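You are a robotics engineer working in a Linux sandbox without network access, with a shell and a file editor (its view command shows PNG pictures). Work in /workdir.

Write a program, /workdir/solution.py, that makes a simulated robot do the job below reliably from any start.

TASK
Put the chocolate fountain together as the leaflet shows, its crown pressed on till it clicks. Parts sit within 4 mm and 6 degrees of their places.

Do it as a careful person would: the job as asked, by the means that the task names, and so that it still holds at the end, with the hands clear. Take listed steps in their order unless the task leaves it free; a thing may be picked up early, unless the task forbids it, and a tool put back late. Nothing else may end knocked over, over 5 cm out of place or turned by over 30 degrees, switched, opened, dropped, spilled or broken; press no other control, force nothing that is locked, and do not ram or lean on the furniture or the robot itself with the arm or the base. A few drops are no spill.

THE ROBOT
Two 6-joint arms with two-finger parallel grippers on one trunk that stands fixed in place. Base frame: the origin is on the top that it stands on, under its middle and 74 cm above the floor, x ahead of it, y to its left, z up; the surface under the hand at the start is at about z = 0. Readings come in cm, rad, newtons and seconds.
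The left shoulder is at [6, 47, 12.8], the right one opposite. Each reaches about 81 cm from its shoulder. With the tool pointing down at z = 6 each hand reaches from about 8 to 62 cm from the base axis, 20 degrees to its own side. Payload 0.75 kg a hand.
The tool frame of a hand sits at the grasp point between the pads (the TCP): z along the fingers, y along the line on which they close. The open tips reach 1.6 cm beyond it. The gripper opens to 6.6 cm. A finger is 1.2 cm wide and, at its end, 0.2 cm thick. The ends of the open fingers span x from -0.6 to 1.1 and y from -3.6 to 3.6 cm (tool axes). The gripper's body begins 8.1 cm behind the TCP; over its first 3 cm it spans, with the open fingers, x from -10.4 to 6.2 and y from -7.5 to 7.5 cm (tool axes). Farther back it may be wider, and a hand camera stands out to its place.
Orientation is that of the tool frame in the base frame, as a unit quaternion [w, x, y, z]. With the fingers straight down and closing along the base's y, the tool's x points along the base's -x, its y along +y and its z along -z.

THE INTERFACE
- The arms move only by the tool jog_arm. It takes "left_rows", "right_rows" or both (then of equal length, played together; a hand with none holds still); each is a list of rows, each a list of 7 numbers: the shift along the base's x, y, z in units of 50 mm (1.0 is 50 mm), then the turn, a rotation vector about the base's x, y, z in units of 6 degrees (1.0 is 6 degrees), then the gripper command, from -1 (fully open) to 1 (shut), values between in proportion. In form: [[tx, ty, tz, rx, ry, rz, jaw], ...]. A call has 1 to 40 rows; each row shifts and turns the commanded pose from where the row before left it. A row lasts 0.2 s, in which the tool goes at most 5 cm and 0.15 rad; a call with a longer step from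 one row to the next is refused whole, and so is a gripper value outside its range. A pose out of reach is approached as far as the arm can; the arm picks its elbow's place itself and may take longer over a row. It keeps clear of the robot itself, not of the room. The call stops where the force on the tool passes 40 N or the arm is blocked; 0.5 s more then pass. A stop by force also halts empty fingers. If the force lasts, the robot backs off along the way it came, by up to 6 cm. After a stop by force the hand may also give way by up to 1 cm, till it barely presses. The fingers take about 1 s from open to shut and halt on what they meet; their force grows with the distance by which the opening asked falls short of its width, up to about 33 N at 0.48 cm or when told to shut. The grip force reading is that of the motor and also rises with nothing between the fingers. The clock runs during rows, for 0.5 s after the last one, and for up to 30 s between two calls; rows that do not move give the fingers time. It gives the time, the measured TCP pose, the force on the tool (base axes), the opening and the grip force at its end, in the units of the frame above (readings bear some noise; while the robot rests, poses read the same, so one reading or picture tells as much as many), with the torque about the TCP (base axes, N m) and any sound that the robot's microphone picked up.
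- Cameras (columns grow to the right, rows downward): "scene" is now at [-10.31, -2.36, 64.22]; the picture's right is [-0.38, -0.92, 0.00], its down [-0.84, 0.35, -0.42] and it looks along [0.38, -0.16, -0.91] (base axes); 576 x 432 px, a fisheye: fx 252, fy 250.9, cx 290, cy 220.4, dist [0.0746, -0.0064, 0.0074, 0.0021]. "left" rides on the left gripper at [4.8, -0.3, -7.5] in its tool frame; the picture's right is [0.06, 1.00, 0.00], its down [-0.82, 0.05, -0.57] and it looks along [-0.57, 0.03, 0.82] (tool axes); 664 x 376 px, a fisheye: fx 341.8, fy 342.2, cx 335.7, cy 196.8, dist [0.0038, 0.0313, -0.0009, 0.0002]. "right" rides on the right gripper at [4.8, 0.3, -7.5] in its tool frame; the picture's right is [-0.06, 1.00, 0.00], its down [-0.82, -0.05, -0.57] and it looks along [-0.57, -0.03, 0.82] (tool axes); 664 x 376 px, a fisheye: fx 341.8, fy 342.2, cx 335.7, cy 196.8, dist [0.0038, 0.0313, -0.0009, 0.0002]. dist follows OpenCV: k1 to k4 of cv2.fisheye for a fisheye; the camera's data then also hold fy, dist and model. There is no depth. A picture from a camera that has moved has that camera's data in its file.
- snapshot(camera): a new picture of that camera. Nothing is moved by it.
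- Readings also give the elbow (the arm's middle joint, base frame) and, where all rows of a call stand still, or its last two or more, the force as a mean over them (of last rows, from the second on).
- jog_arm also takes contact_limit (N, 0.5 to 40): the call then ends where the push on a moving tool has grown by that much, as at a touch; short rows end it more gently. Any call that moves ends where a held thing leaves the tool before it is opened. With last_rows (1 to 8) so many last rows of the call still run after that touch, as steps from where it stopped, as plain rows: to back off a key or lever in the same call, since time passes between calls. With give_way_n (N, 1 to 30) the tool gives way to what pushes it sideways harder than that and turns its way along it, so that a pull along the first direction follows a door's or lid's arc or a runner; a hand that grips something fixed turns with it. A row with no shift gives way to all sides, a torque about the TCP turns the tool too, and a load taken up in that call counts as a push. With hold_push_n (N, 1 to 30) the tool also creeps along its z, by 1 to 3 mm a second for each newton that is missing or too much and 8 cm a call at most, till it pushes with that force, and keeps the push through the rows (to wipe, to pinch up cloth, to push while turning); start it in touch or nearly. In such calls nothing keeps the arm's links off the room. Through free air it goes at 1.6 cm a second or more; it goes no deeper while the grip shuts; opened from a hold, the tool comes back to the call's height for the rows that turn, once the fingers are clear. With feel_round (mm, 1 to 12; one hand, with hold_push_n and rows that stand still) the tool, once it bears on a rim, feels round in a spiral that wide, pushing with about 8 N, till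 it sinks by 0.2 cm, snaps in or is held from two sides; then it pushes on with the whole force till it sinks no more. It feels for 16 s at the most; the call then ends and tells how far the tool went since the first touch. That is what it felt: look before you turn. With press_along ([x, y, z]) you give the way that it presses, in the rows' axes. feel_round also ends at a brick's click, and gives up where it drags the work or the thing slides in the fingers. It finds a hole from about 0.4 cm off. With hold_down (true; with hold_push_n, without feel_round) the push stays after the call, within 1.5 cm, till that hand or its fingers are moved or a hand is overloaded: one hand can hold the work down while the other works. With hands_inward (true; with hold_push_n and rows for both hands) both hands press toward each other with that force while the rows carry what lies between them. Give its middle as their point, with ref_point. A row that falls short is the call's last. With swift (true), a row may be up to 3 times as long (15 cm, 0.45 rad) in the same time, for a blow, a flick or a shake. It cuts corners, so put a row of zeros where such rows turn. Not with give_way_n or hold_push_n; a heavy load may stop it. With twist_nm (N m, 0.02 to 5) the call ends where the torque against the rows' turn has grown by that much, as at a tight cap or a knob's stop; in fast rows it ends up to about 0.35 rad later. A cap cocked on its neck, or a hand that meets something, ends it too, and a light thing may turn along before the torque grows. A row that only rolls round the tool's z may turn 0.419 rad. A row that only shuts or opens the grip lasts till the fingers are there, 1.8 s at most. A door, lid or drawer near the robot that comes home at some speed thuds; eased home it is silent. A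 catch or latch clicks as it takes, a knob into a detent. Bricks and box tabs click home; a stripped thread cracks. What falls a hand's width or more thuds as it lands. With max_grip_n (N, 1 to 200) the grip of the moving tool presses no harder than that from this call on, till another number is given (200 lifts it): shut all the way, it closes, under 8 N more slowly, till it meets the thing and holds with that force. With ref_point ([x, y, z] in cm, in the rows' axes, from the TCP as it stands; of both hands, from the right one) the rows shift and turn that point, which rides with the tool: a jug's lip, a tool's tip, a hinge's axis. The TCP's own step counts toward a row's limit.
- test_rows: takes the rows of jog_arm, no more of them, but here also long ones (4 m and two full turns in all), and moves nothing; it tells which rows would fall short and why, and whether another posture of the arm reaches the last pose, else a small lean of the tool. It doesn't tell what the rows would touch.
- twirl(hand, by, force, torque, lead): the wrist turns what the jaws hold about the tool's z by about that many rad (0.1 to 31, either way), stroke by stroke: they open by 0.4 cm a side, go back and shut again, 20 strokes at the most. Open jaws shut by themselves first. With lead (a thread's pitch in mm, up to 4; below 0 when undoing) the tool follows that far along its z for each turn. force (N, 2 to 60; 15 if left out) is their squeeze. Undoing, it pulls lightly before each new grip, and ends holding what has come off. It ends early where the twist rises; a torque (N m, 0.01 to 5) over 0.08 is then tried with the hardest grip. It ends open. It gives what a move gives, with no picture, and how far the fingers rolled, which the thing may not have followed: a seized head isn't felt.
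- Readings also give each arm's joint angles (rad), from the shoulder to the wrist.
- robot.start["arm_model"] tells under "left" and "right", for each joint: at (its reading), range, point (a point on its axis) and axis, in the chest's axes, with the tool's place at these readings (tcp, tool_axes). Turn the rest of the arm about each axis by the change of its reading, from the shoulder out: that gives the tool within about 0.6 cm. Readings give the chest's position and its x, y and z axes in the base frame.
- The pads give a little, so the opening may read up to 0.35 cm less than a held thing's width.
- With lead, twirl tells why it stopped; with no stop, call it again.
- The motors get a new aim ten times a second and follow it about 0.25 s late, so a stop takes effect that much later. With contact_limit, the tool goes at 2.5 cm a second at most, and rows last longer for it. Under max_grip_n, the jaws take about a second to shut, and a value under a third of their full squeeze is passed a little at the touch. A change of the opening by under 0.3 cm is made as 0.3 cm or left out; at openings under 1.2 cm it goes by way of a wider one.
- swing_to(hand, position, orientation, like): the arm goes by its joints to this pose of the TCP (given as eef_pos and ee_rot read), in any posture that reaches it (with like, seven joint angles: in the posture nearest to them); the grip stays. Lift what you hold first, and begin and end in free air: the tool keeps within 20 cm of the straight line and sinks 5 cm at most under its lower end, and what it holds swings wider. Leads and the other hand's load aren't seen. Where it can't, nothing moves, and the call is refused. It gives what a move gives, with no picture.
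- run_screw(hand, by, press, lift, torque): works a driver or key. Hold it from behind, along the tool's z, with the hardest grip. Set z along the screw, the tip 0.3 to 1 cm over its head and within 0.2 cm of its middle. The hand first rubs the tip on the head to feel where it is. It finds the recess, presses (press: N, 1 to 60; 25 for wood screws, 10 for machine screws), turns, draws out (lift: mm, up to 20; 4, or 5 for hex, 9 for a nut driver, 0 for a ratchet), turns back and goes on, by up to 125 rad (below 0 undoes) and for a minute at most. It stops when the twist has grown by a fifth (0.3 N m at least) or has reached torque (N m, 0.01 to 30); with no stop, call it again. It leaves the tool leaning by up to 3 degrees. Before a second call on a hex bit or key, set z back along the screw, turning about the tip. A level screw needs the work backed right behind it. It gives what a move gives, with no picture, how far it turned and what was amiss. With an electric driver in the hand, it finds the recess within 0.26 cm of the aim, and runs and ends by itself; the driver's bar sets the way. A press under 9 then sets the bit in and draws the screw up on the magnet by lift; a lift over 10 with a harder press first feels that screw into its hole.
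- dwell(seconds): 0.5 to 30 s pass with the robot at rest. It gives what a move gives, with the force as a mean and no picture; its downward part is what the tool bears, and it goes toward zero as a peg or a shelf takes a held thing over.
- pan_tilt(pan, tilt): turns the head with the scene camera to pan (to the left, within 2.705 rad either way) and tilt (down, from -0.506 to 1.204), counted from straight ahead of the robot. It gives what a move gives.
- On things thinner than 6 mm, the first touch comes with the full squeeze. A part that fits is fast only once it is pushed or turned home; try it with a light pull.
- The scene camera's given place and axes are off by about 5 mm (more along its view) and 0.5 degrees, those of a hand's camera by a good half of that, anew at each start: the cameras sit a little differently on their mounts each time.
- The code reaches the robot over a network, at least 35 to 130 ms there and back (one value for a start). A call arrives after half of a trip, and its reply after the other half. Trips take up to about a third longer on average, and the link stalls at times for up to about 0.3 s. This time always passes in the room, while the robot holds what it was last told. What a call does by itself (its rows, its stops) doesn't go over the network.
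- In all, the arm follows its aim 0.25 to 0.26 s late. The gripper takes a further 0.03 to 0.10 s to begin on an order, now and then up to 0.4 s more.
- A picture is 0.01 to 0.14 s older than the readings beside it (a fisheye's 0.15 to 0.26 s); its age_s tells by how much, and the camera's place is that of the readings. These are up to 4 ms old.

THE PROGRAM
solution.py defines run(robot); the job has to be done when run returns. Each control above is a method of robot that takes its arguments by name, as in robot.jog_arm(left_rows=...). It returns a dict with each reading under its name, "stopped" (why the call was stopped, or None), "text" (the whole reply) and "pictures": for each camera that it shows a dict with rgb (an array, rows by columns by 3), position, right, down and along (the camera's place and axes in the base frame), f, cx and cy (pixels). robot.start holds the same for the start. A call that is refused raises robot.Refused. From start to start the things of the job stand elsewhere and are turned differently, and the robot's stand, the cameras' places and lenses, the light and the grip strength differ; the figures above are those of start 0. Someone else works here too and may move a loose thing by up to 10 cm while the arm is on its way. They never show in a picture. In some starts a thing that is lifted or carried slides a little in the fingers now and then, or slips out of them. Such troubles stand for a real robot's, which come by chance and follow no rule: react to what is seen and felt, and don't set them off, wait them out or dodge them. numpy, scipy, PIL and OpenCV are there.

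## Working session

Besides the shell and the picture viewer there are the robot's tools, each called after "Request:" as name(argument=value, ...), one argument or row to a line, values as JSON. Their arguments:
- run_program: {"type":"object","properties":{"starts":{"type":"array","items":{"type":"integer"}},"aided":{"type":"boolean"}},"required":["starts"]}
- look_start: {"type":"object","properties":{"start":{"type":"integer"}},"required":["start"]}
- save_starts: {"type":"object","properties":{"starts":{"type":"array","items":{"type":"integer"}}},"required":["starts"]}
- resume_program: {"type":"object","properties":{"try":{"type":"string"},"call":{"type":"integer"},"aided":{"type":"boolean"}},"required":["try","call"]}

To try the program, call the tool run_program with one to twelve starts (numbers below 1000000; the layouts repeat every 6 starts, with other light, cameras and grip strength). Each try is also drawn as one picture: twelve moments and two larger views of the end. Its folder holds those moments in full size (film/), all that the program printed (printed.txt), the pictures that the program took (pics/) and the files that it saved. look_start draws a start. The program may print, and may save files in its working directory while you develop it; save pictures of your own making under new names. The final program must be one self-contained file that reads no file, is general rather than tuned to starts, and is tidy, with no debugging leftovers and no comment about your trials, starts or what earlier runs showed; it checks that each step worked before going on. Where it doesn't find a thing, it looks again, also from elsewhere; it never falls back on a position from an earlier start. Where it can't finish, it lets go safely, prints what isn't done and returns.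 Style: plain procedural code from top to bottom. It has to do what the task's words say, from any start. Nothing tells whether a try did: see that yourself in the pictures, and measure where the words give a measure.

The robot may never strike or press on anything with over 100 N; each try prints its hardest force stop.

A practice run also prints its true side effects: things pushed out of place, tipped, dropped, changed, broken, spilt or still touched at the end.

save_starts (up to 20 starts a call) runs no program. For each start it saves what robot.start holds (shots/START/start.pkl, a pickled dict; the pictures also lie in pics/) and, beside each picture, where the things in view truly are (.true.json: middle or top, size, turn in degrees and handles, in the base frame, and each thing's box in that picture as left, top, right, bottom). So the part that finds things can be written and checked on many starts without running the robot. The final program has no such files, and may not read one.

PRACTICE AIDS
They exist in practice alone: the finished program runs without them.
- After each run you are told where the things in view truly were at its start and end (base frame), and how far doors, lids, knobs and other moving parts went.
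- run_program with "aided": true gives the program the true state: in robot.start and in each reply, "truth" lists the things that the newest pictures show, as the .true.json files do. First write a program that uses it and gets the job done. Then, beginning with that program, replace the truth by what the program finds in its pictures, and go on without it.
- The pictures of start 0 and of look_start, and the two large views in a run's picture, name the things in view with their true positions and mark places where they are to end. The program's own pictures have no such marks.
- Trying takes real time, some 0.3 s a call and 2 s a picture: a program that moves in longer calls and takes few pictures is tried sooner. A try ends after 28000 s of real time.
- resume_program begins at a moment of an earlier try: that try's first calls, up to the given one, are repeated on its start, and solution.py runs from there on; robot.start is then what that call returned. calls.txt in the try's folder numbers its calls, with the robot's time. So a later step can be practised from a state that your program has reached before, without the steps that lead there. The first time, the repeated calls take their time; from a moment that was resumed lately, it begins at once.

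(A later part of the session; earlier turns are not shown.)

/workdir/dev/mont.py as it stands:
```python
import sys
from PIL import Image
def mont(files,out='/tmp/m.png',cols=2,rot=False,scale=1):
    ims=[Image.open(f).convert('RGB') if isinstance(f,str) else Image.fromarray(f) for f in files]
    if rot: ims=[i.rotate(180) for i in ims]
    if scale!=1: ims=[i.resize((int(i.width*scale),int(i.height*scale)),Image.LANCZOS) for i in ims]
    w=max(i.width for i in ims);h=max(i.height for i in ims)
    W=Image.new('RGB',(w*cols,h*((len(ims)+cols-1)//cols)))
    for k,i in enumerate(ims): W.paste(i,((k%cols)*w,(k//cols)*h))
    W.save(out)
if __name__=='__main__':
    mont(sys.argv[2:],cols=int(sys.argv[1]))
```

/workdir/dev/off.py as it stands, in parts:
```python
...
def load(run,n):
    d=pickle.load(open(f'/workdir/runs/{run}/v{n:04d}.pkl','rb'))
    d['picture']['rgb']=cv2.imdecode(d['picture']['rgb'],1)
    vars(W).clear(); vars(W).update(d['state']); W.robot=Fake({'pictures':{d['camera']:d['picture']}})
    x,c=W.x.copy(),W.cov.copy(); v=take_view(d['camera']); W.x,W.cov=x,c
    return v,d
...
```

```bash
cd /workdir/dev && cat src/e_job.py src/z_dev.py mk.py lg.sh
```

```text
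# ---------------------------------------------------------------- taking a part

def grip_pose(name, rotation):
    return pose(place(part_pose(name), [0, 0, STEPS[name].grip]) - rotation @ GRIP_POINT, rotation)


def can_fit(name, lean):
    """Whether the hand reaches the part's place with this lean."""
    step = STEPS[name]
    return any(all(slack(step.hand, pose(spot(step.onto) + [0, 0, height + step.grip], attitude(heading, lean))) > 0.03
                   for height in (step.clear + 1.5, step.seat)) for heading in range(0, 360, 8))


def holds(name):
    return -0.6 < W.read[STEPS[name].hand + "_opening"] - STEPS[name].width < 0.35


def see(hand, name):
    """Looks till the part shows, allowing more each time for its having shifted. Gives the view."""
    for _ in range(3):
        view = take_view(hand)
        if name in update(view, [name]):
            return view
        loosen_load(name, 2) if name in W.held else loosen(name, 0.4, 0, 0)
    raise Trouble(f"the {name} is not where it should be")


def pick(name):
    step = STEPS[name]
    hand = step.hand
    options = []
    for rank, lean in enumerate(lean for lean in step.leans if can_fit(name, lean)):
        for heading in range(0, 360, 8):
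            tool = grip_pose(name, attitude(heading, lean))
            options.append((0.7 * rank + abs(heading - 180 - 30 * side(hand)) / 90, [raised(tool, 7), tool]))
    rotation = go_best(hand, options, near=[name])[1][:3, :3]
    for spread, height, stride, within in ((0.4, 2.8, 1.8, 0.25), (0.1, 0, 0.8, 0.15)):
        loosen(name, spread, 0, 0)
        see(hand, name)
        if not descend(hand, raised(grip_pose(name, rotation), height), GRIP_POINT, stride, within):
            raise Trouble(f"something is in the way of the fingers at the {name}")
    set_jaw(hand, 1)
    log('gripped', W.read[hand + '_opening'], W.read[hand + '_finger_force'], miss(hand, grip_pose(name, rotation), GRIP_POINT))  #dev
    if not holds(name):
        raise Trouble(f"the fingers missed the {name}")
    gripped = part_pose(name) @ pose([0, 0, step.grip], turn([0, 0, heading_of(hand_pose(hand)) * DEG]))
    W.held[name] = hand, np.linalg.inv(hand_pose(hand)) @ gripped
    set_part(name, [0, 0, 0], 0.15, 0.1, 1)
    shift_by(hand, [0, 0, 4.5], 0.8)
    if not holds(name):
        raise Trouble(f"the {name} has slipped out")
    loosen_load(name, 1)
    see(hand, name)


# ---------------------------------------------------------------- fitting a part

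def carrying(name, heading, height):
    """The tool's pose that holds the part upright, this high on the axis of the part that it goes onto."""
    step = STEPS[name]
    tool = np.linalg.inv(part_pose(name)) @ hand_pose(step.hand)
    target = place(part_pose(step.onto), [0, 0, height])
    return pose(target, turn([0, 0, (heading - heading_of(tool)) * DEG])) @ tool


def height_over(name):
    return spot(name)[2] - spot(STEPS[name].onto)[2]


def lower(name, heading, height, stride, within=9.0, upright=False):
    """Lowers the part to this height, steering that point of it which is in the close fit."""
    step = STEPS[name]
    lead = step.grip if "tier" in name or name == "auger" and height < 10 else 0
    point = place(np.linalg.inv(hand_pose(step.hand)) @ part_pose(name), [0, 0, lead])
    return descend(step.hand, carrying(name, heading, height), point, stride, within, upright)


def post_watch(name):
    """The other hand's camera watches from the side where the part's own hand can't see it go in."""
    step = STEPS[name]
    helper = HANDS[step.hand == "left"]
    view_from(helper, place(part_pose(step.onto), [0, 0, step.gates[0] + 2]), 19, 85, 180 + 35 * side(helper))
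    loosen(step.onto, 0.15, 0, 0)
    return see(helper, step.onto)


def check_load(name, backdrop, amount):
    """Measures anew how the part sits in the fingers, since it may have slid, and where it is to go."""
    step = STEPS[name]
    if not holds(name):
        raise Trouble(f"the {name} has slipped out")
    loosen_load(name, amount)
    loosen(step.onto, 0.1 * amount, 0, 0.3 * amount)
    if backdrop:
        view = take_view(backdrop.camera)
        update(view, [step.onto])
        if not update(against(view, backdrop), [name], only=True):
            loosen_load(name, 3)
            update(against(view, backdrop), [name], only=True)
        if name == "auger":
            return
    see(step.hand, name)


def pass_gate(name, heading, gate, backdrop):
    step = STEPS[name]
    for attempt in range(4):
        if lower(name, heading, gate + 1.3, 1.2, 0.15, attempt > 0):
            check_load(name, backdrop, 0.2)
            if (lower(name, heading, gate + 0.45, 0.4, 0.07)
                    and lower(name, heading, max(gate - 0.8, step.seat + 0.5), 0.3)):
                return
        log('caught', height_over(name))  #dev
        shift_by(step.hand, [0, 0, 2.5], 0.6)
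        check_load(name, backdrop, 1)
    raise Trouble(f"the {name} doesn't go in")


def let_go(name):
    hand = STEPS[name].hand
    frame = part_pose(name)
    del W.held[name]
    set_part(name, frame[:3, 3], 0.3, 0.3, 1.5)
    set_jaw(hand, -1)
    shift_by(hand, [0, 0, 6], 1)


def put(name):
    step = STEPS[name]
    hand = step.hand
    backdrop = post_watch(name) if "sides" in SHAPES[name] else None
    options = [(abs(heading - 180 - 65 * side(hand)) / 40, [carrying(name, heading, step.clear + 1.5), carrying(name, heading, step.seat)])
               for heading in range(0, 360, 8)]
    heading = heading_of(go_best(hand, options, near=W.built)[0])
    lower(name, heading, step.clear, 0.8, 0.2, True)
    check_load(name, backdrop, 1)
    lower(name, heading, step.clear - 0.5, 0.8, 0.2, True)
    for gate in step.gates:
        pass_gate(name, heading, gate, backdrop)
    lower(name, heading, step.seat + (0.4 if name == "auger" else 0), 1.2)
    log('lowered', height_over(name))  #dev
    if name == "crown":
        press_crown()
    if height_over(name) > step.seat + 1.2:
        raise Trouble(f"the {name} is stuck on the way down")
    park(HANDS[hand == "left"])
    let_go(name)
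    see(hand, name)
    log('placed', height_over(name), spot(name) - spot('base'), tilt_of(name))  #dev
    W.built.append(name)


def press_crown():
    hand = STEPS["crown"].hand
    for force in (10, 20, 30):
        play(hand, [[0, 0, 0, 0, 0, 0, 1.0]] * 10, hold_push_n=force, press_along=[0, 0, -1])
        log('press', force, height_over('crown'), W.read['text'])  #dev
        if "click" in W.read["text"]:
            return


def recover(name):
    hand = STEPS[name].hand
    if name in W.held and holds(name):
        shift_by(hand, [0, 0, max(0.5, STEPS[name].clear + 1 - height_over(name))], 1)
        return
    W.held.pop(name, None)
    W.known.discard(name)
    set_jaw(hand, -1)
    shift_by(hand, [0, 0, 6], 1.5)
    for hand in HANDS:
        park(hand)
    search([name])


def fit(name):
    for _ in range(3):
        try:
            if name not in W.held:
                pick(name)
            return put(name)
        except Trouble as trouble:
            print(f"{name}: {trouble}")
            log('TROUBLE', trouble)  #dev
            recover(name)
    raise Trouble(f"the {name} could not be fitted")


def clear_view():
    """Lifts both hands and takes them to the sides, out of the head camera's view of the table."""
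    for hand in HANDS:
        start = hand_pose(hand)
        follow(hand, [raised(start, max(0, PARK[2] - start[2, 3])), pose(PARK * [1, side(hand), 1], attitude(180, 0))])


def run(robot):
    begin(robot)
    if not dev_resume():  #dev
      clear_view()
      search(list(SHAPES))
      for hand in HANDS[::-1]:
        calibrate(hand)
        park(hand) if hand == "right" else None
      W.built.append("base")
    for name, step in STEPS.items():
        if name in W.built: continue
        dev_checkpoint(name)  #dev
        park(HANDS[step.hand == "left"])
        fit(name)
    park("right")


# ================= development only
import pickle, traceback, os
np.set_printoptions(precision=2, suppress=True, linewidth=200)
TN = {'base': 'fountain base', 'basin': 'fountain basin', 'column': 'fountain column', 'crown': 'fountain crown'}
D = SimpleNamespace(calls=0, truth={}, views=[], out=open('log.txt', 'w'), checks={}, last=None)
RESUME = None
def log(*a):
    print(D.calls, *[round(v, 2) if isinstance(v, float) else v for v in a], file=D.out, flush=True)
class Proxy:
    def __init__(s, robot): s.r = robot; s.start = robot.start; s.Refused = robot.Refused
    def __getattr__(s, k):
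        def call(**kw):
            D.calls += 1
            try: r = getattr(s.r, k)(**kw)
            except s.r.Refused as e:
                log('REFUSED', k, e); raise
            if k == 'snapshot': D.truth = {o['name']: o for o in r.get('truth', [])}
            odd = [l for l in r.get('text', '').split('\n') if any(w in l for w in ('out of reach', 'sound', 'heard', 'click', 'thud', 'short', 'left the'))]
            if r.get('stopped') or odd: log('  !!', k, r.get('stopped'), str(odd)[:300])
            return r
        return call
def dev_state():
    return pickle.loads(pickle.dumps({k: ({a: b for a, b in v.items() if a != 'pictures'} if k == 'read' else v) for k, v in vars(W).items() if k != 'robot'}))
_take = take_view
def take_view(camera):
    v = _take(camera); D.last = dev_state(); return v
def true_origin(name):
    o = D.truth.get(TN.get(name, name))
    if o: return np.array([*o['centre']]), o['tilt']
def dev_view(view, first, seen, names):
    im = view.picture['rgb'].copy(); tag = 'o' if view.outline else ''
    big = cv2.resize(np.dstack([(2 * view.grey).clip(0, 255).astype(np.uint8)] * 3) if tag else im, None, fx=2, fy=2, interpolation=cv2.INTER_CUBIC)
    for n in names:
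        e = expected_edges(view, n, W.x)
        if e is None: continue
        for p in project(view.picture, camera_pose(view, W.x), place(frame_of(view, n, W.x), e.points))[::2]:
            cv2.circle(big, tuple((2 * p + 0.5).round().astype(int).tolist()), 1, (0, 255, 0) if n in seen else (255, 0, 0), -1)
    cv2.imwrite('v%04d%s.jpg' % (D.calls, tag), big[..., ::-1], [1, 80])
    pickle.dump(dict(state=D.last, camera=view.camera, first=first, truth=D.truth, picture={**view.picture, 'rgb': cv2.imencode('.png', im)[1]}), open('v%04d.pkl' % D.calls, 'wb'))
    errs = []
    for n in dict.fromkeys([*first, *[STEPS[f].onto for f in first if f in W.held]]):
        t = true_origin(n)
        if t is not None and n in W.known:
            errs.append('%s d=%s tilt %.1f/%s' % (n[:5], place(part_pose(n), [0, 0, SHAPES[n]['solid'][-1][1] / 2 if n != 'basin' else 1.7]) - t[0], tilt_of(n), t[1]))
    log('look', view.camera + tag, [s[:5] for s in seen], *errs, 'MISSING %s' % [n for n in first if n not in seen] if set(first) - set(seen) else '')
def dev_checkpoint(name):
    log('=====', name, 't=%.0f' % W.read['t']); pickle.dump((D.calls, dev_state()), open('check_%s.pkl' % name.split()[0], 'wb'))
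def dev_resume():
    if RESUME:
        D.calls, state = pickle.loads(RESUME); read = W.read; vars(W).update(state)
        if 'left_eef_pos' in read: note(read)
        return True
_begin = begin
def begin(robot):
    if not RESUME: return _begin(robot)
    W.robot = robot; W.read = robot.start
_run = run
def run(robot):
    try: _run(Proxy(robot))
    except Exception:
        log(traceback.format_exc()); print(traceback.format_exc()[-600:])
    log('end t=%.0f' % W.read['t'])
#!/usr/bin/env python3
"""mk.py dev [checkpoint.pkl] | final"""
import sys,glob,re,pickle
src=''.join(open(f).read() for f in sorted(glob.glob('/workdir/dev/src/[a-y]_*.py')))
if sys.argv[1]=='final':
    src=''.join(l for l in src.splitlines(True) if not l.rstrip().endswith('#dev'))
else:
    src+=open('/workdir/dev/src/z_dev.py').read()
    if len(sys.argv)>2:
        b=open(sys.argv[2],'rb').read(); print('resume at call',pickle.loads(b)[0]); src=src.replace('RESUME = None','RESUME = %r'%b)
compile(src,'solution.py','exec'); open('/workdir/solution.py','w').write(src)
#!/bin/bash
# lg.sh run [from to] : log without descents (with them between from and to)
cd /workdir/runs/$1; grep -v '^ ' log.txt | awk -v a=${2:-0} -v b=${3:-0} '!/ down /  || ($1>=a && $1<=b)' | sed -e "s/'//g; s/array//g; s/  */ /g; s/\[ /[/g" | cut -c1-170
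```

View /workdir/start0/pics/000_scene.png

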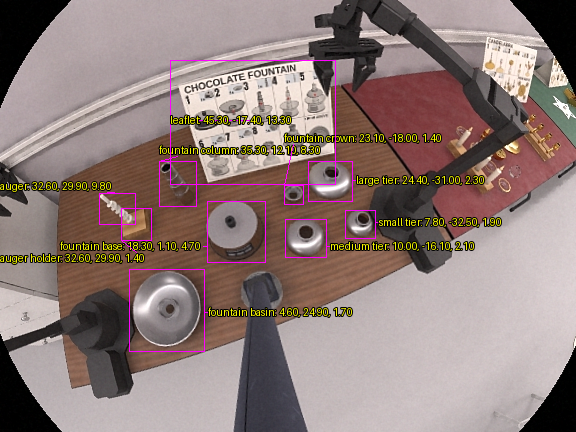

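```bash
cd /workdir/dev && ./lg.sh 023 | head -230; cat off.py crop.py; ls /workdir/runs/023 | head -20
```

```text
import pickle,json,sys,glob
for f in sorted(glob.glob('/workdir/dev/src/[a-e]_*.py')): exec(open(f).read())
from mont import mont
np.set_printoptions(precision=2, suppress=True, linewidth=200)
time.sleep=lambda s:None
def log(*a): print(*a)
def dev_view(*a): pass
TN={'base':'fountain base','basin':'fountain basin','column':'fountain column','crown':'fountain crown'}
class Fake:
    def __init__(s,start): s.start=start; s.pics=start['pictures']
    def snapshot(s,camera): return {'pictures':{camera:s.pics[camera]}}
def truth(st,key='centre'): 
    T={o['name']:np.array(o[key]) for o in json.load(open(f'/workdir/shots/{st%6}/pics/000_scene.true.json'))['things']}
    return {n:T[TN.get(n,n)] for n in list(SHAPES)+['leaflet']}
def load(run,n):
    d=pickle.load(open(f'/workdir/runs/{run}/v{n:04d}.pkl','rb'))
    d['picture']['rgb']=cv2.imdecode(d['picture']['rgb'],1)
    vars(W).clear(); vars(W).update(d['state']); W.robot=Fake({'pictures':{d['camera']:d['picture']}})
    x,c=W.x.copy(),W.cov.copy(); v=take_view(d['camera']); W.x,W.cov=x,c
    return v,d
def overlay(v,names,centre=None,half=100,z=4,gam=1):
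    im=(255*(v.picture['rgb']/255)**gam).astype(np.uint8); C=camera_pose(v,W.x)
    if centre is None: centre=[332,188]
    centre=np.array(centre,float)
    if len(centre)==3: centre=project(v.picture,C,centre)
    M=np.array([[z,0,-z*(centre[0]-half)],[0,z,-z*(centre[1]-half)]],float)
    big=cv2.warpAffine(im,M,(int(2*half*z),int(2*half*z)),flags=cv2.INTER_CUBIC)
    for n in names:
        e=expected_edges(v,n,W.x)
        if e is None: continue
        for p in project(v.picture,C,place(frame_of(v,n,W.x),e.points))[::2]:
            cv2.circle(big,tuple((M@[*p,1]).round().astype(int).tolist()),1,(0,255,0) if n==names[0] else (255,0,0),-1)
    return big
def shares(v,names):
    root=np.linalg.cholesky(W.cov+1e-12*np.eye(len(W.x))); return {k:round(s,2) for k,s in fit_edges(v,names,W.x,root)[2].items()}
import sys,cv2,numpy as np
# crop.py run x0 y0 w h cols n n n ...   (in 1x pixels of the overlay pictures)
run=sys.argv[1]; x0,y0,w,h,cols=map(int,sys.argv[2:7]); ims=[]
for n in sys.argv[7:]:
    tag='o' if n.endswith('o') else ''
    im=cv2.imread(f'/workdir/runs/{run}/v{int(n.rstrip("o")):04d}{tag}.jpg')[2*y0:2*(y0+h),2*x0:2*(x0+w)].copy()
    cv2.putText(im,n,(5,20),0,0.7,(0,255,255),2); ims.append(im)
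while len(ims)%cols: ims.append(0*ims[0])
cv2.imwrite('/tmp/m.png',np.vstack([np.hstack(ims[k:k+cols]) for k in range(0,len(ims),cols)]))./lg.sh: line 3: cd: /workdir/runs/023: No such file or directory
grep: log.txt: No such file or directory
ls: cannot access '/workdir/runs/023': No such file or directory
```

```bash
cd /workdir; ls; ls runs | tail -5; ls dev
```

```text
dev
pics
runs
shots
solution.py
start0
019_start1
020_start1
021_start1
022_start1
023_start1
G2.pkl
ba.py
ba2.py
crop.py
e1.py
e2.py
e3.py
e4.py
e5.py
fing.py
fr.py
geo.py
geo2.py
kin.py
lg.sh
lib0.py
mk.py
mk.sh
mont.py
off.py
src
t1.py
t2.py
t3.py
t4.py
t5.py
t6.py
t7.py
t8.py
t9.py
tb.py
vis0.py
x1.py
x2.py
x3.py
x4.py
x5.py
```

```bash
cd /workdir/dev && ./lg.sh 023_start1 | head -260; cat /workdir/runs/023_start1/printed.txt | head -20; ls /workdir/runs/023_start1 | grep -v '^v0' 
```

```text
4 look scene [] 
4 look scene [base] base d=[-0.78 -0.05 0. ] tilt 0.0/0 
4 found base [15.81 3.44 0. ] score 0.98
4 look scene [basin] basin d=[-0.94 0.04 0. ] tilt 0.1/0 
4 found basin [5.66 25.04 0. ] score 0.88
4 look scene [large] large d=[-1.1 0.5 -0. ] tilt 0.0/0 
4 found large tier [19.51 -33.3 -0. ] score 0.98
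4 look scene [mediu] mediu d=[-0.84 0.16 -0. ] tilt 0.0/0 
4 found medium tier [-0.44 -18.24 -0. ] score 1.03
4 look scene [small] small d=[-0.85 0.23 -0. ] tilt 0.0/0 
4 found small tier [1.05 -31.17 -0. ] score 0.90
4 look scene [colum] colum d=[-1.31 -0.2 0.03] tilt 0.1/0 
4 found column [29.49 14.01 0. ] score 0.74
4 look scene [crown] crown d=[-0.89 0.09 -0.05] tilt 0.1/0 
4 found crown [16.2 -16.91 -0. ] score 0.91
4 found auger [30.75 25.25 0.6 ] score 1.05
4 leaflet 0.99 [49. -18.5] -15.0
5 go right [14.32 6.03 30.88] heading 135 lean 30 room 10.4 slack 0.02 keys 2 top 33 way room 10.4
7 look right [finge, base, basin, crown] base d=[-0.73 0. 0. ] tilt 0.2/0 
8 go right [18.49 -1.99 22.05] heading 110 lean 55 room 11.9 slack 0.29 keys 2 top 29 way room 9.9
10 look right [finge, base, basin, colum] base d=[-0.54 -0.1 0. ] tilt 0.1/0 
11 go right [1.29 -17.88 24.99] heading 180 lean 40 room 9.3 slack 0.01 keys 2 top 25 way room 9.1
13 look right [mediu, small, crown] mediu d=[-0.45 -0.16 0. ] tilt 0.0/0 
14 go right [22.82 -34.87 22.82] heading 145 lean 45 room 4.7 slack 0.24 keys 2 top 25 way room 4.7
16 look right [large, base, small, crown] large d=[-0.54 -0.02 -0. ] tilt 0.0/0 
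17 go right [14.43 4.67 20.93] heading 155 lean 30 room 9.1 slack 0.09 keys 2 top 23 way room 5.0
19 look right [base, basin, mediu] base d=[-0.59 -0.17 0. ] tilt 0.1/0 
20 go right [24. -50. 33.] heading 180 lean 0 room 19.7 slack 0.23 keys 2 top 33 way room 9.6
22 go left [14.57 0.64 30.94] heading 225 lean 30 room 10.5 slack 0.11 keys 2 top 33 way room 10.5
24 look left [finge, base, basin, colum, crown] base d=[-0.68 -0.16 0. ] tilt 0.2/0 
25 go left [18.57 8.77 22.14] heading 250 lean 55 room 4.6 slack 0.42 keys 2 top 30 way room 4.6
27 look left [finge, base, basin, colum, mediu, crown] base d=[-0.28 -0.21 -0. ] tilt 0.1/0 
28 go left [24.43 13.28 24.22] heading 180 lean 20 room 8.1 slack 0.32 keys 2 top 24 way room 4.2
30 look left [colum, base, basin, crown] colum d=[-0.42 -0.13 0.01] tilt 0.2/0 
31 go left [9.03 25.2 22.9 ] heading 200 lean 45 room 7.8 slack 0.46 keys 2 top 24 way room 6.2
33 look left [basin, base, mediu] basin d=[-0.29 -0.11 0. ] tilt 0.2/0 
34 go left [12.05 0.73 20.37] heading 205 lean 20 room 7.3 slack 0.03 keys 2 top 23 way room 7.3
36 look left [base, basin, colum, crown] base d=[-0.22 -0.13 0. ] tilt 0.1/0 
36 ===== basin t=46
37 go left [6.94 25.12 9.4 ] heading 200 lean 35 room 3.6 slack 0.32 keys 2 top 20 way room 5.9
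39 look left [basin] basin d=[-0.15 -0.06 0. ] tilt 0.3/0 
43 look left [basin] basin d=[-0.16 -0.1 0. ] tilt 0.2/0 
49 gripped 5.51 23.7 (([0.06, -0.01, 0.02]), ([0.01, -0.01, -0. ]))
51 look left [basin] basin d=[-0.1 -0.1 -0.02] tilt 1.4/1 base d=[-0.24 -0.13 0. ] tilt 0.1/0 
52 go left [16.56 3.82 15.44] heading 248 lean 36 room 2.6 slack 0.18 keys 4 top 15 way room 3.6
58 look left [basin, base] basin d=[-0.32 -0.09 -0.16] tilt 0.7/1 base d=[-0.24 -0.12 0. ] tilt 0.1/0 
61 look left [basin, base] basin d=[-0.31 -0.1 -0.39] tilt 0.5/1 base d=[-0.27 -0.06 0.01] tilt 0.7/0 
71 lowered 7.0
74 look left [basin, base] basin d=[-0.35 -0.13 -0.29] tilt 0.6/0 
74 placed 6.71 [-0.09 -0.09 6.71] 0.56
74 ===== column t=83
75 go left [31.13 14.3 22.38] heading 200 lean 58 room 2.7 slack 0.15 keys 4 top 22 way room 4.2
77 look left [colum, basin, large, crown] colum d=[-0.24 -0.04 0. ] tilt 0.2/0 
83 look left [colum, basin, large, crown] colum d=[-0.19 -0.02 -0. ] tilt 0.2/0 
89 gripped 3.17 24.5 (([-0.03, -0.02, 0.18]), ([0. , -0. , 0.01]))
91 look left [colum, basin, large, crown] colum d=[-0.2 -0.07 -0.29] tilt 1.5/2 basin d=[-0.38 -0.08 -0.19] tilt 0.2/0 
92 go right [22.44 -0.59 18.02] heading 145 lean 85 room 4.1 slack 0.48 keys 2 top 34 way room 4.1
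94 look right [basin] basin d=[-0.36 -0.01 -0.17] tilt 0.2/0 
95 go left [16.54 4.16 28.49] heading 248 lean 59 room 4.1 slack 0.30 keys 5 top 28 way room 2.8
102 look right [basin] basin d=[-0.35 -0.01 -0.17] tilt 0.1/0 
102 look righto [colum] colum d=[-0.34 -0.07 0.05] tilt 1.0/1 basin d=[-0.28 -0.03 -0.17] tilt 0.2/0 
103 look left [colum, basin, large, mediu, small, crown] colum d=[-0.12 -0.1 -0.11] tilt 1.8/1 basin d=[-0.22 -0.06 -0.15] tilt 0.2/0 
108 look right [basin, base] basin d=[-0.26 -0.03 -0.13] tilt 0.3/0 
108 look righto [colum] colum d=[-0.29 -0.02 -0.22] tilt 0.6/1 basin d=[-0.26 -0.03 -0.13] tilt 0.3/0 
109 look left [colum, basin, large, mediu, small, crown] colum d=[-0.27 -0.02 -0.12] tilt 0.4/1 basin d=[-0.29 -0.04 -0.13] tilt 0.3/0 
119 caught 2.45
121 look right [basin] basin d=[-0.29 -0.02 -0.13] tilt 0.3/0 
121 look righto [colum] colum d=[-0.19 -0.13 -0.11] tilt 1.9/2 basin d=[-0.26 -0.03 -0.13] tilt 0.3/0 
122 look left [colum, basin, large, mediu, small, crown] colum d=[-0.18 -0.12 -0.17] tilt 2.0/2 basin d=[-0.32 -0.05 -0.13] tilt 0.3/0 
126 look right [basin, base] basin d=[-0.38 -0.06 -0.11] tilt 0.4/0 
126 look righto [colum] colum d=[-0.39 -0.05 -0.18] tilt 0.1/1 basin d=[-0.38 -0.06 -0.11] tilt 0.4/0 
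127 look left [colum, basin, large, mediu, small, crown] colum d=[-0.25 -0.06 -0.17] tilt 0.3/1 basin d=[-0.36 -0.06 -0.1 ] tilt 0.4/0 
143 lowered 0.49
144 go right [24. -50. 33.] heading 180 lean 0 room 19.7 slack 0.22 keys 2 top 33 way room 4.1
148 look left [colum, basin, large, mediu, small, crown] colum d=[-0.24 -0.03 -0.17] tilt 0.5/0 
148 placed 0.3 [0.01 -0.16 7.21] 0.47
148 ===== auger t=156
149 go left [31.14 25.75 25.74] heading 232 lean 55 room 6.5 slack 0.36 keys 2 top 28 way room 3.4
151 look left [auger, basin, crown] auger d=[-0.3 -0.12 -0. ] tilt 0.4/0 
158 look left [auger, basin] auger d=[-0.28 -0.09 0. ] tilt 0.5/0 
162 gripped 0.86 24.3 (([-0.08, 0.02, 0.2 ]), ([0.01, -0. , 0.01]))
164 look left [auger, basin] auger d=[-0.34 0.01 0.04] tilt 2.1/1 colum d=[-0.25 -0.01 -0.17] tilt 0.5/0 
165 go right [21.12 -2.07 32.62] heading 130 lean 85 room 9.9 slack 0.49 keys 2 top 34 way room 9.1
167 look right [colum, basin] colum d=[-0.31 0.01 -0.15] tilt 0.4/0 
168 go left [16.4 3.96 45.65] heading 240 lean 55 room 4.4 slack 0.32 keys 2 top 46 way room 1.6
174 look right [colum, basin] colum d=[-0.34 0.04 -0.15] tilt 0.2/0 
174 look righto [auger] auger d=[-0. -0.34 0.13] tilt 2.7/2 colum d=[-0.34 0.04 -0.15] tilt 0.2/0 
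181 look right [colum, basin] colum d=[-0.34 0.04 -0.14] tilt 0.2/0 
181 look righto [auger] auger d=[0.02 -0.35 0.16] tilt 0.8/3 colum d=[-0.34 0.04 -0.14] tilt 0.2/0 
192 look right [colum, basin] colum d=[-0.32 0.03 -0.12] tilt 0.2/0 
192 look righto [auger] auger d=[-0.53 -0.61 0.17] tilt 0.6/3 colum d=[-0.32 0.03 -0.12] tilt 0.2/0 
214 lowered -0.14
215 go right [24. -50. 33.] heading 180 lean 0 room 19.7 slack 0.22 keys 2 top 33 way room 4.0
219 look left [auger, basin, colum, large, mediu, small, crown] auger d=[-0.22 0.03 0.54] tilt 0.5/0 
219 placed 0.32 [0.05 -0.06 7.54] 0.5
219 ===== large tier t=231
220 go left [24. 50. 33.] heading 180 lean 0 room 21.4 slack 0.22 keys 2 top 33 way room 3.6
222 go right [20.6 -34.18 11.61] heading 136 lean 51 room 2.8 slack 0.50 keys 2 top 34 way room 5.4
224 look right [large, small, crown] large d=[-0.41 0.01 -0.03] tilt 0.4/0 
230 look right [large] large d=[-0.36 -0.04 -0.03] tilt 0.4/0 
235 gripped 4.86 24.2 (([0.18, -0.11, 0.1 ]), ([-0.01, 0. , -0.01]))
237 look right [large, small, crown] large d=[-0.33 -0.1 0. ] tilt 1.0/1 colum d=[-0.32 -0.1 -0.15] tilt 0.1/0 
238 go right [16.4 3. 32.81] heading 120 lean 51 room 1.5 slack 0.19 keys 5 top 33 way room 2.3
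242 look right [large, basin, auger] large d=[-0.28 -0.07 -0.09] tilt 1.2/1 colum d=[-0.31 -0.11 -0.14] tilt 0.1/0 
250 look right [large, basin, colum, auger] large d=[-0.31 -0.16 0.05] tilt 0.7/1 colum d=[-0.37 0.05 -0.15] tilt 1.0/0 
269 look right [large, colum, auger] large d=[-0.3 -0.03 -0.08] tilt 1.1/2 colum d=[-0.4 0.09 -0.16] tilt 1.0/0 
279 caught 6.74
281 look right [large, colum, auger] large d=[-0.37 0.03 -0.06] tilt 5.5/6 colum d=[-0.44 0.19 -0.16] tilt 1.0/0 
284 look right [large, colum, auger] large d=[-0.42 -0.01 -0.08] tilt 0.3/1 colum d=[-0.55 0.2 -0.16] tilt 1.0/0 
305 lowered 3.37
308 look right [large, basin] large d=[-0.29 0.01 -0.07] tilt 1.8/0 
308 placed 3.52 [-0.06 0.07 10.73] 1.76
308 ===== medium tier t=317
309 go right [0.61 -18.78 11.38] heading 152 lean 47 room 3.6 slack 0.07 keys 5 top 18 way room 0.3
311 look right [mediu] mediu d=[-0.52 0.11 0.01] tilt 0.2/0 
317 look right [mediu] mediu d=[-0.55 0.11 0.01] tilt 0.2/0 
323 gripped 4.43 23.8 (([0.03, -0.08, -0.06]), ([-0. , -0.01, 0. ]))
325 look right [mediu] mediu d=[-0.48 0.16 0.01] tilt 0.7/1 colum d=[-0.67 0.19 -0.16] tilt 1.0/0 
326 go right [16.51 3.06 32.62] heading 120 lean 47 room 3.0 slack 0.17 keys 4 top 37 way room 2.9
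330 look right [mediu, basin, auger] mediu d=[-0.35 -0.05 -0.24] tilt 0.9/0 colum d=[-0.65 0.19 -0.16] tilt 1.0/0 
338 look right [mediu, basin, colum, auger] mediu d=[-0.33 -0.11 -0.15] tilt 0.5/1 colum d=[-0.57 0.24 -0.16] tilt 2.3/0 
353 look right [mediu, basin, colum, auger] mediu d=[-0.32 -0.09 -0.15] tilt 0.6/1 colum d=[-0.61 0.26 -0.16] tilt 2.4/0 
361 caught 10.56
363 look right [mediu, basin, colum, auger] mediu d=[-0.35 -0.1 -0.32] tilt 5.0/5 colum d=[-0.59 0.08 -0.15] tilt 2.1/0 
366 look right [mediu, basin, colum, auger] mediu d=[-0.4 -0.08 -0.21] tilt 0.3/0 colum d=[-0.65 0.14 -0.15] tilt 1.9/0 
385 lowered 7.61
388 look right [mediu, basin, colum, auger] mediu d=[-1.27 0.96 0.68] tilt 0.5/0 
388 placed 8.45 [-0.98 1.08 15.67] 0.54
388 ===== small tier t=395
389 !! test_rows None ["right hand would fall short: row 4 (row 4: the arm would meet the robots body; short by 2.2 cm and 0.0 rad; no clear posture reaches the last pose
390 !! test_rows None ["right hand would fall short: row 5 (row 5: the arm would meet the robots body; short by 2.7 cm and 0.0 rad; no clear posture reaches the last pose
391 !! test_rows None ["right hand would fall short: row 4 (row 4: the arm would meet the robots body; short by 0.7 cm and 0.0 rad; no clear posture reaches the last pose
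392 !! test_rows None ["right hand would fall short: row 5 (row 5: the arm would meet the robots body; short by 1.0 cm and 0.0 rad; no clear posture reaches the last pose
393 go right [2.19 -31.3 10.9 ] heading 200 lean 45 room 3.6 slack 0.16 keys 5 top 28 way room 0.9
395 look right [small] small d=[-0.37 0.05 0.01] tilt 0.2/0 
401 look right [small] small d=[-0.43 0.04 0.01] tilt 0.1/0 
408 gripped 3.89 23.4 (([0.06, 0.08, 0.04]), ([0. , -0.01, -0. ]))
410 look right [small] small d=[-0.45 0.07 -0.04] tilt 1.0/1 colum d=[-0.58 0.05 -0.16] tilt 1.4/0 
410 TROUBLE the right hand finds no clear way
412 go right [16.68 3.02 32.1 ] heading 120 lean 45 room 4.5 slack 0.16 keys 4 top 32 way room 2.9
417 look right [small, basin, auger] small d=[-0.36 -0.07 -0.17] tilt 1.0/1 colum d=[-0.58 0.04 -0.15] tilt 1.4/0 
424 look right [small, basin, colum, auger] small d=[-0.3 -0.09 -0.34] tilt 0.2/1 colum d=[-0.62 0.1 -0.14] tilt 1.5/0 
446 lowered 11.28
449 look right [small, basin, colum, auger] small d=[-0.34 -0.14 -0.11] tilt 4.1/0 
449 placed 11.46 [-0.04 -0.23 18.7 ] 4.06
449 ===== crown t=459
450 go right [17.29 -17.3 9.43] heading 152 lean 35 room 4.6 slack 0.46 keys 4 top 31 way room 2.7
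452 look right [crown, basin] crown d=[-0.28 -0.11 -0.07] tilt 0.3/0 
458 look right [crown] crown d=[-0.3 -0.02 -0.07] tilt 0.3/0 
462 gripped 5.08 24.2 (([0.06, -0.11, -0.01]), ([-0.01, 0. , -0.01]))
463 !! jog_arm stopped in row 6 (right hand): the held thing left the tool; the commanded pose is now the measured one [stopped in row 6 (right hand): the held thing left
463 TROUBLE the right arm was stopped: stopped in row 6 (right hand): the held thing left the tool; the commanded pose is now the measured one
466 go right [24. -50. 33.] heading 180 lean 0 room 19.7 slack 0.23 keys 2 top 33 way room 7.6
469 look scene [basin] 
469 look scene [crown] crown d=[-0.38 -0.06 -0.05] tilt 0.0/0 
469 found crown [16.42 -17.26 -0. ] score 0.91
470 go right [16.91 -17.52 9.45] heading 152 lean 35 room 4.6 slack 0.45 keys 2 top 34 way room 5.5
472 look right [crown] crown d=[-0.37 -0.01 -0.05] tilt 0.1/0 
477 look right [crown] crown d=[-0.38 0.06 -0.06] tilt 0.1/0 
482 gripped 5.04 24.0 (([0.06, -0.04, 0.04]), ([-0.01, 0. , 0.01]))
484 look right [crown] crown d=[-0.38 0.04 -0.11] tilt 1.2/1 colum d=[-0.52 0.11 -0.13] tilt 1.7/0 
485 go right [16.68 3.01 30.2 ] heading 120 lean 35 room 6.3 slack 0.11 keys 4 top 34 way room 2.4
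490 look right [crown, basin, auger] crown d=[-0.4 -0.09 -0.29] tilt 4.4/2 colum d=[-0.52 0.11 -0.12] tilt 1.7/0 
493 look right [crown, basin, colum, auger, small] crown d=[-0.37 -0.1 -0.47] tilt 1.3/5 colum d=[-0.45 0.27 -0.11] tilt 1.8/0 
511 caught 16.45
513 look right [crown, basin, auger] crown d=[-0.32 -0.09 -0.27] tilt 0.6/1 colum d=[-0.45 0.17 -0.11] tilt 1.8/0 
517 look right [crown, basin, auger] crown d=[-0.27 -0.1 -0.19] tilt 0.4/1 colum d=[-0.45 0.17 -0.1 ] tilt 1.8/0 
528 caught 16.58
530 look right [crown, basin, colum, auger, small] crown d=[-0.29 -0.02 -0.23] tilt 0.3/1 colum d=[-0.68 -0.05 -0.1 ] tilt 1.5/0 
535 look right [crown, basin, auger] crown d=[-0.31 -0.08 -0.18] tilt 0.5/1 colum d=[-0.68 -0.05 -0.09] tilt 1.5/0 
547 caught 16.72
549 look right [crown, basin, auger, small] crown d=[-0.27 -0.07 -0.12] tilt 0.5/0 colum d=[-0.68 -0.05 -0.09] tilt 1.5/0 
553 look right [crown, basin, auger] crown d=[-0.28 -0.11 -0.09] tilt 0.4/1 colum d=[-0.68 -0.05 -0.09] tilt 1.5/0 
561 caught 16.89
563 look right [crown, basin, colum, auger, small] crown d=[-0.21 -0.05 -0.12] tilt 0.5/0 colum d=[-0.68 -0. -0.09] tilt 1.3/0 
563 TROUBLE the crown doesnt go in
565 go right [16.47 2.94 30.44] heading 120 lean 38 room 6.4 slack 0.13 keys 2 top 30 way room 1.9
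570 look right [crown, basin, colum, auger] crown d=[-0.24 -0.12 -0.17] tilt 0.6/1 colum d=[-0.63 -0.03 -0.08] tilt 1.3/0 
573 look right [crown, basin, auger] crown d=[-0.23 -0.02 -0.11] tilt 0.5/1 colum d=[-0.63 -0.03 -0.08] tilt 1.3/0 
591 lowered 15.57
592 press 10 15.55 t: 592.6
left_eef_pos: [24.08, 49.56, 34.36]
left_ee_rot: [-0.004, 0.021, 0.999, -0.027]
left_contact_force: [0.2, 0.6, -0.2]
left_mean force: [0.09, 0.01, -0.12]
left_torque: [-0.01, -0.04, 0.06]
left_opening: 6.55
left_finger_force: 0.0
left_joint angles: [-0.195, -0.487, 0.0, 1.641, 0.056, 2.009, -0.215]
left_elbow: [-2.59, 45.29, 42.1]
right_eef_pos: [16.56, 3.31, 26.2]
right_ee_rot: [-0.292, 0.442, 0.822, 0.208]
right_contact_force: [2.9, 1.7, 10.2]
right_mean force: [2.96, 2.88, 8.32]
right_torque: [-0.14, 0.01, -0.01]
right_opening: 5.04
right_finger_force: 24.1
right_joint angles: [1.164, 0.195, 0.0, 1.375, 0.6, 1.119, 2.009]
right_elbow: [10.6, -36.3, 41.09]
right joints allow a turn about the tools z of: [1.047, -5.061]
chest position: [-0.0, -0.02, 12.81]
chest axes: [[1.0, 0.0, 0.0], [0.0, 1.0, 0.0], [0.0, 0.0, 1.0]]
head pan, tilt: [-0.002, 1.201]
593 !! jog_arm None [heard: snap]
593 press 20 15.39 t: 595.2
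left_eef_pos: [24.08, 49.56, 34.36]
left_ee_rot: [-0.004, 0.021, 0.999, -0.027]
left_contact_force: [-0.4, 0.5, -0.2]
left_mean force: [-0.13, -0.08, -0.04]
left_torque: [-0.01, 0.0, 0.03]
left_opening: 6.55
left_finger_force: 0.1
left_joint angles: [-0.195, -0.487, 0.0, 1.641, 0.056, 2.009, -0.215]
left_elbow: [-2.59, 45.29, 42.1]
right_eef_pos: [16.44, 3.48, 26.01]
right_ee_rot: [-0.302, 0.439, 0.815, 0.228]
right_contact_force: [2.4, 0.8, 21.4]
right_mean force: [2.36, 0.36, 17.15]
right_torque: [-0.12, 0.23, 0.0]
right_opening: 5.04
right_finger_force: 23.8
right_joint angles: [1.164, 0.176, 0.0, 1.429, 0.641, 1.052, 1.967]
right_elbow: [10.39, -36.81, 41.28]
right joints allow a turn about the tools z of: [1.047, -4.887]
chest position: [-0.0, -0.02, 12.81]
chest axes: [[1.0, 0.0, 0.0001], [0.0, 1.0, 0.0], [-0.0001, 0.0, 1.0]]
head pan, tilt: [-0.002, 1.201]
heard: snap
594 press 30 12.52 t: 597.8
left_eef_pos: [24.08, 49.56, 34.36]
left_ee_rot: [-0.004, 0.021, 0.999, -0.027]
left_contact_force: [0.8, 0.8, 0.0]
left_mean force: [0.04, -0.11, 0.02]
left_torque: [-0.01, 0.02, 0.0]
left_opening: 6.55
left_finger_force: 0.1
left_joint angles: [-0.195, -0.487, 0.0, 1.641, 0.056, 2.009, -0.215]
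left_elbow: [-2.59, 45.29, 42.1]
right_eef_pos: [16.45, 3.74, 23.1]
right_ee_rot: [-0.307, 0.44, 0.81, 0.237]
right_contact_force: [2.6, -2.7, 30.1]
right_mean force: [2.41, -0.62, 21.61]
right_torque: [-0.35, 0.54, 0.16]
right_opening: 4.46
right_finger_force: 23.6
right_joint angles: [1.164, 0.182, 0.0, 1.527, 0.698, 0.953, 1.885]
right_elbow: [10.52, -36.61, 41.22]
right joints allow a turn about the tools z of: [1.047, -4.887]
chest position: [-0.0, -0.02, 12.81]
chest axes: [[1.0, 0.0, 0.0001], [0.0, 1.0, 0.0001], [-0.0001, -0.0001, 1.0]]
head pan, tilt: [-0.002, 1.201]
597 look right [basin, auger] crown d=[-0.71 0.74 -3.13] tilt 0.0/0 MISSING [crown]
598 look right [basin, auger] crown d=[-0.71 0.74 -3.13] tilt 0.0/0 MISSING [crown]
599 look right [basin, auger] crown d=[-0.71 0.74 -3.13] tilt 0.0/0 MISSING [crown]
599 TROUBLE the crown is not where it should be
602 go right [24. -50. 33.] heading 180 lean 0 room 19.7 slack 0.23 keys 2 top 33 way room 3.7
605 look scene [basin] 
607 look scene [basin] 
609 look scene [basin] 
610 go left [7.57 22.34 32.91] heading 210 lean 30 room 17.2 slack 0.23 keys 2 top 35 way room 17.2
small tier: the right hand finds no clear way
crown: the right arm was stopped: stopped in row 6 (right hand): the held thing left the tool; the commanded pose is now the measured one
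crown: the crown doesn't go in
crown: the crown is not where it should be
Traceback (most recent call last):
  File "solution.py", line 1174, in run
    try: _run(Proxy(robot))
         ~~~~^^^^^^^^^^^^^^
  File "solution.py", line 1112, in run
    fit(name)
    ~~~^^^^^^
  File "solution.py", line 1089, in fit
    raise Trouble(f"the {name} could not be fitted")
<run_path>.Trouble: the crown could not be fitted

calls.txt
check_auger.pkl
check_basin.pkl
check_column.pkl
check_crown.pkl
check_large.pkl
check_medium.pkl
check_small.pkl
film
film.png
log.txt
pics
printed.txt
solution.py
```

```bash
cd /workdir/dev && python3 crop.py 023_start1 232 0 200 376 4 174o 181o 192o 192 && python3 - <<'E'
import pickle
for n in (148,219,237,308,388,449,490,597):
    d=pickle.load(open(f'/workdir/runs/023_start1/v{n:04d}.pkl','rb'))
    print(n,{k[:14]:(v['centre'],v['tilt']) for k,v in d['truth'].items() if k in('fountain base','fountain column','auger','fountain basin')})
E
```

```text
148 {'fountain base': ([16.6, 3.5, 4.7], 0), 'fountain basin': ([16.6, 3.5, 8.7], 0), 'fountain colum': ([16.5, 3.4, 15.7], 0), 'auger': ([32.2, 25.7, 9.8], 0)}
219 {'fountain base': ([16.6, 3.5, 4.7], 0), 'fountain basin': ([16.6, 3.5, 8.7], 0), 'fountain colum': ([16.5, 3.5, 15.7], 0), 'auger': ([16.6, 3.5, 16.2], 0)}
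237 {'fountain base': ([16.6, 3.5, 4.7], 0), 'fountain basin': ([16.6, 3.5, 8.7], 0), 'fountain colum': ([16.5, 3.5, 15.7], 0), 'auger': ([16.6, 3.5, 16.2], 0)}
308 {'fountain base': ([16.6, 3.5, 4.7], 0), 'fountain basin': ([16.6, 3.5, 8.7], 0), 'fountain colum': ([16.7, 3.5, 15.7], 0), 'auger': ([16.6, 3.5, 16.2], 0)}
388 {'fountain base': ([16.6, 3.5, 4.7], 0), 'fountain basin': ([16.6, 3.5, 8.7], 0), 'fountain colum': ([16.7, 3.5, 15.7], 0), 'auger': ([16.6, 3.5, 16.2], 0)}
449 {'fountain base': ([16.6, 3.5, 4.7], 0), 'fountain basin': ([16.6, 3.5, 8.7], 0), 'fountain colum': ([16.6, 3.5, 15.7], 0), 'auger': ([16.6, 3.5, 16.2], 0)}
490 {'fountain base': ([16.6, 3.5, 4.7], 0), 'fountain basin': ([16.6, 3.5, 8.7], 0), 'fountain colum': ([16.6, 3.5, 15.7], 0), 'auger': ([16.6, 3.5, 16.2], 0)}
597 {'fountain base': ([16.6, 3.5, 4.7], 0), 'fountain basin': ([16.6, 3.5, 8.7], 0), 'fountain colum': ([16.6, 3.5, 15.7], 0), 'auger': ([16.6, 3.4, 16.2], 0)}
```

View /tmp/m.png

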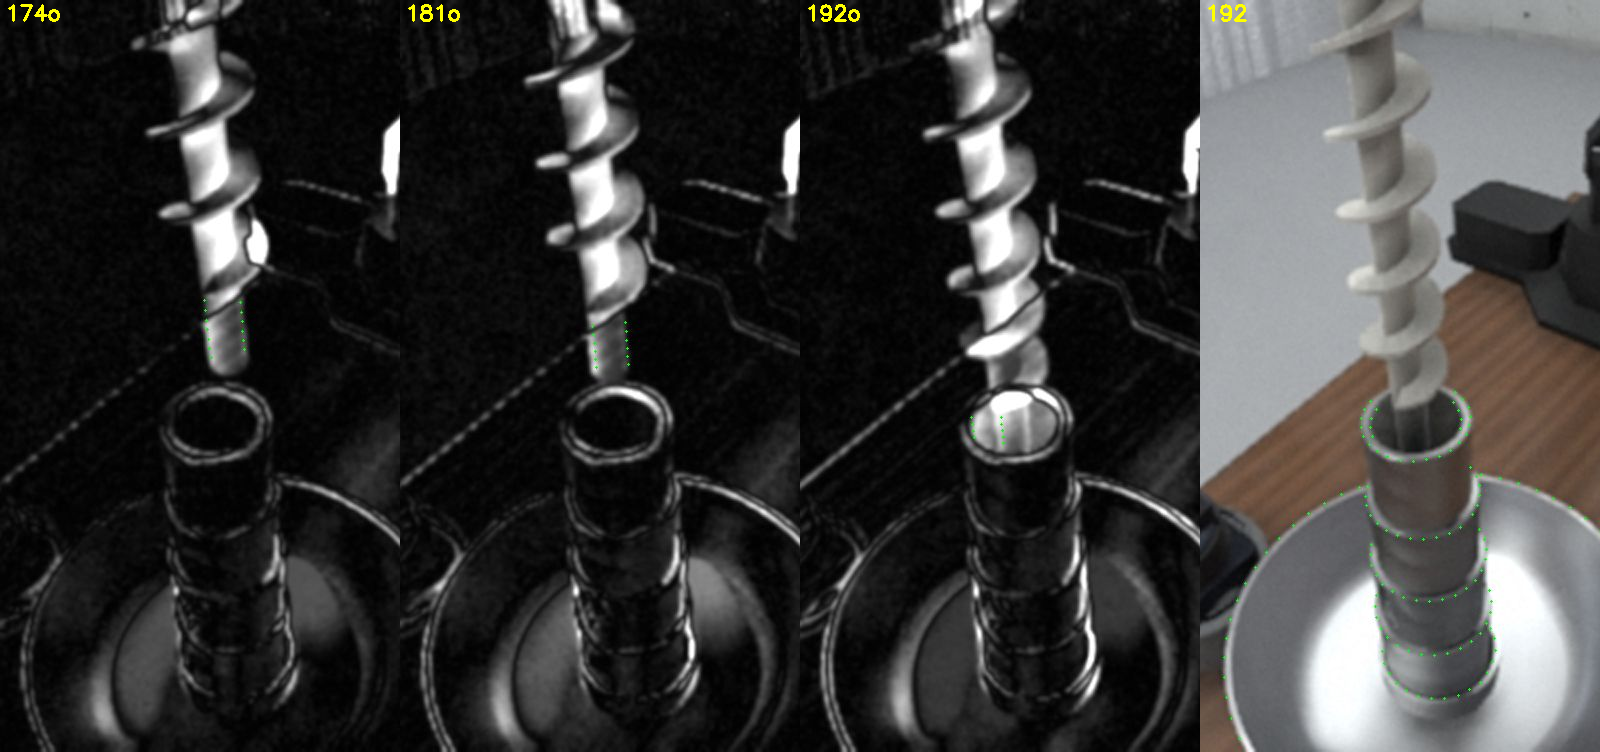

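```bash
cd /workdir/dev && python3 crop.py 023_start1 182 20 300 356 3 91 103 109 148 219 308 && cp /tmp/m.png /tmp/m1.png && python3 crop.py 023_start1 182 20 300 356 3 269 353 388 449 490 573
```

```text
(no output)
```

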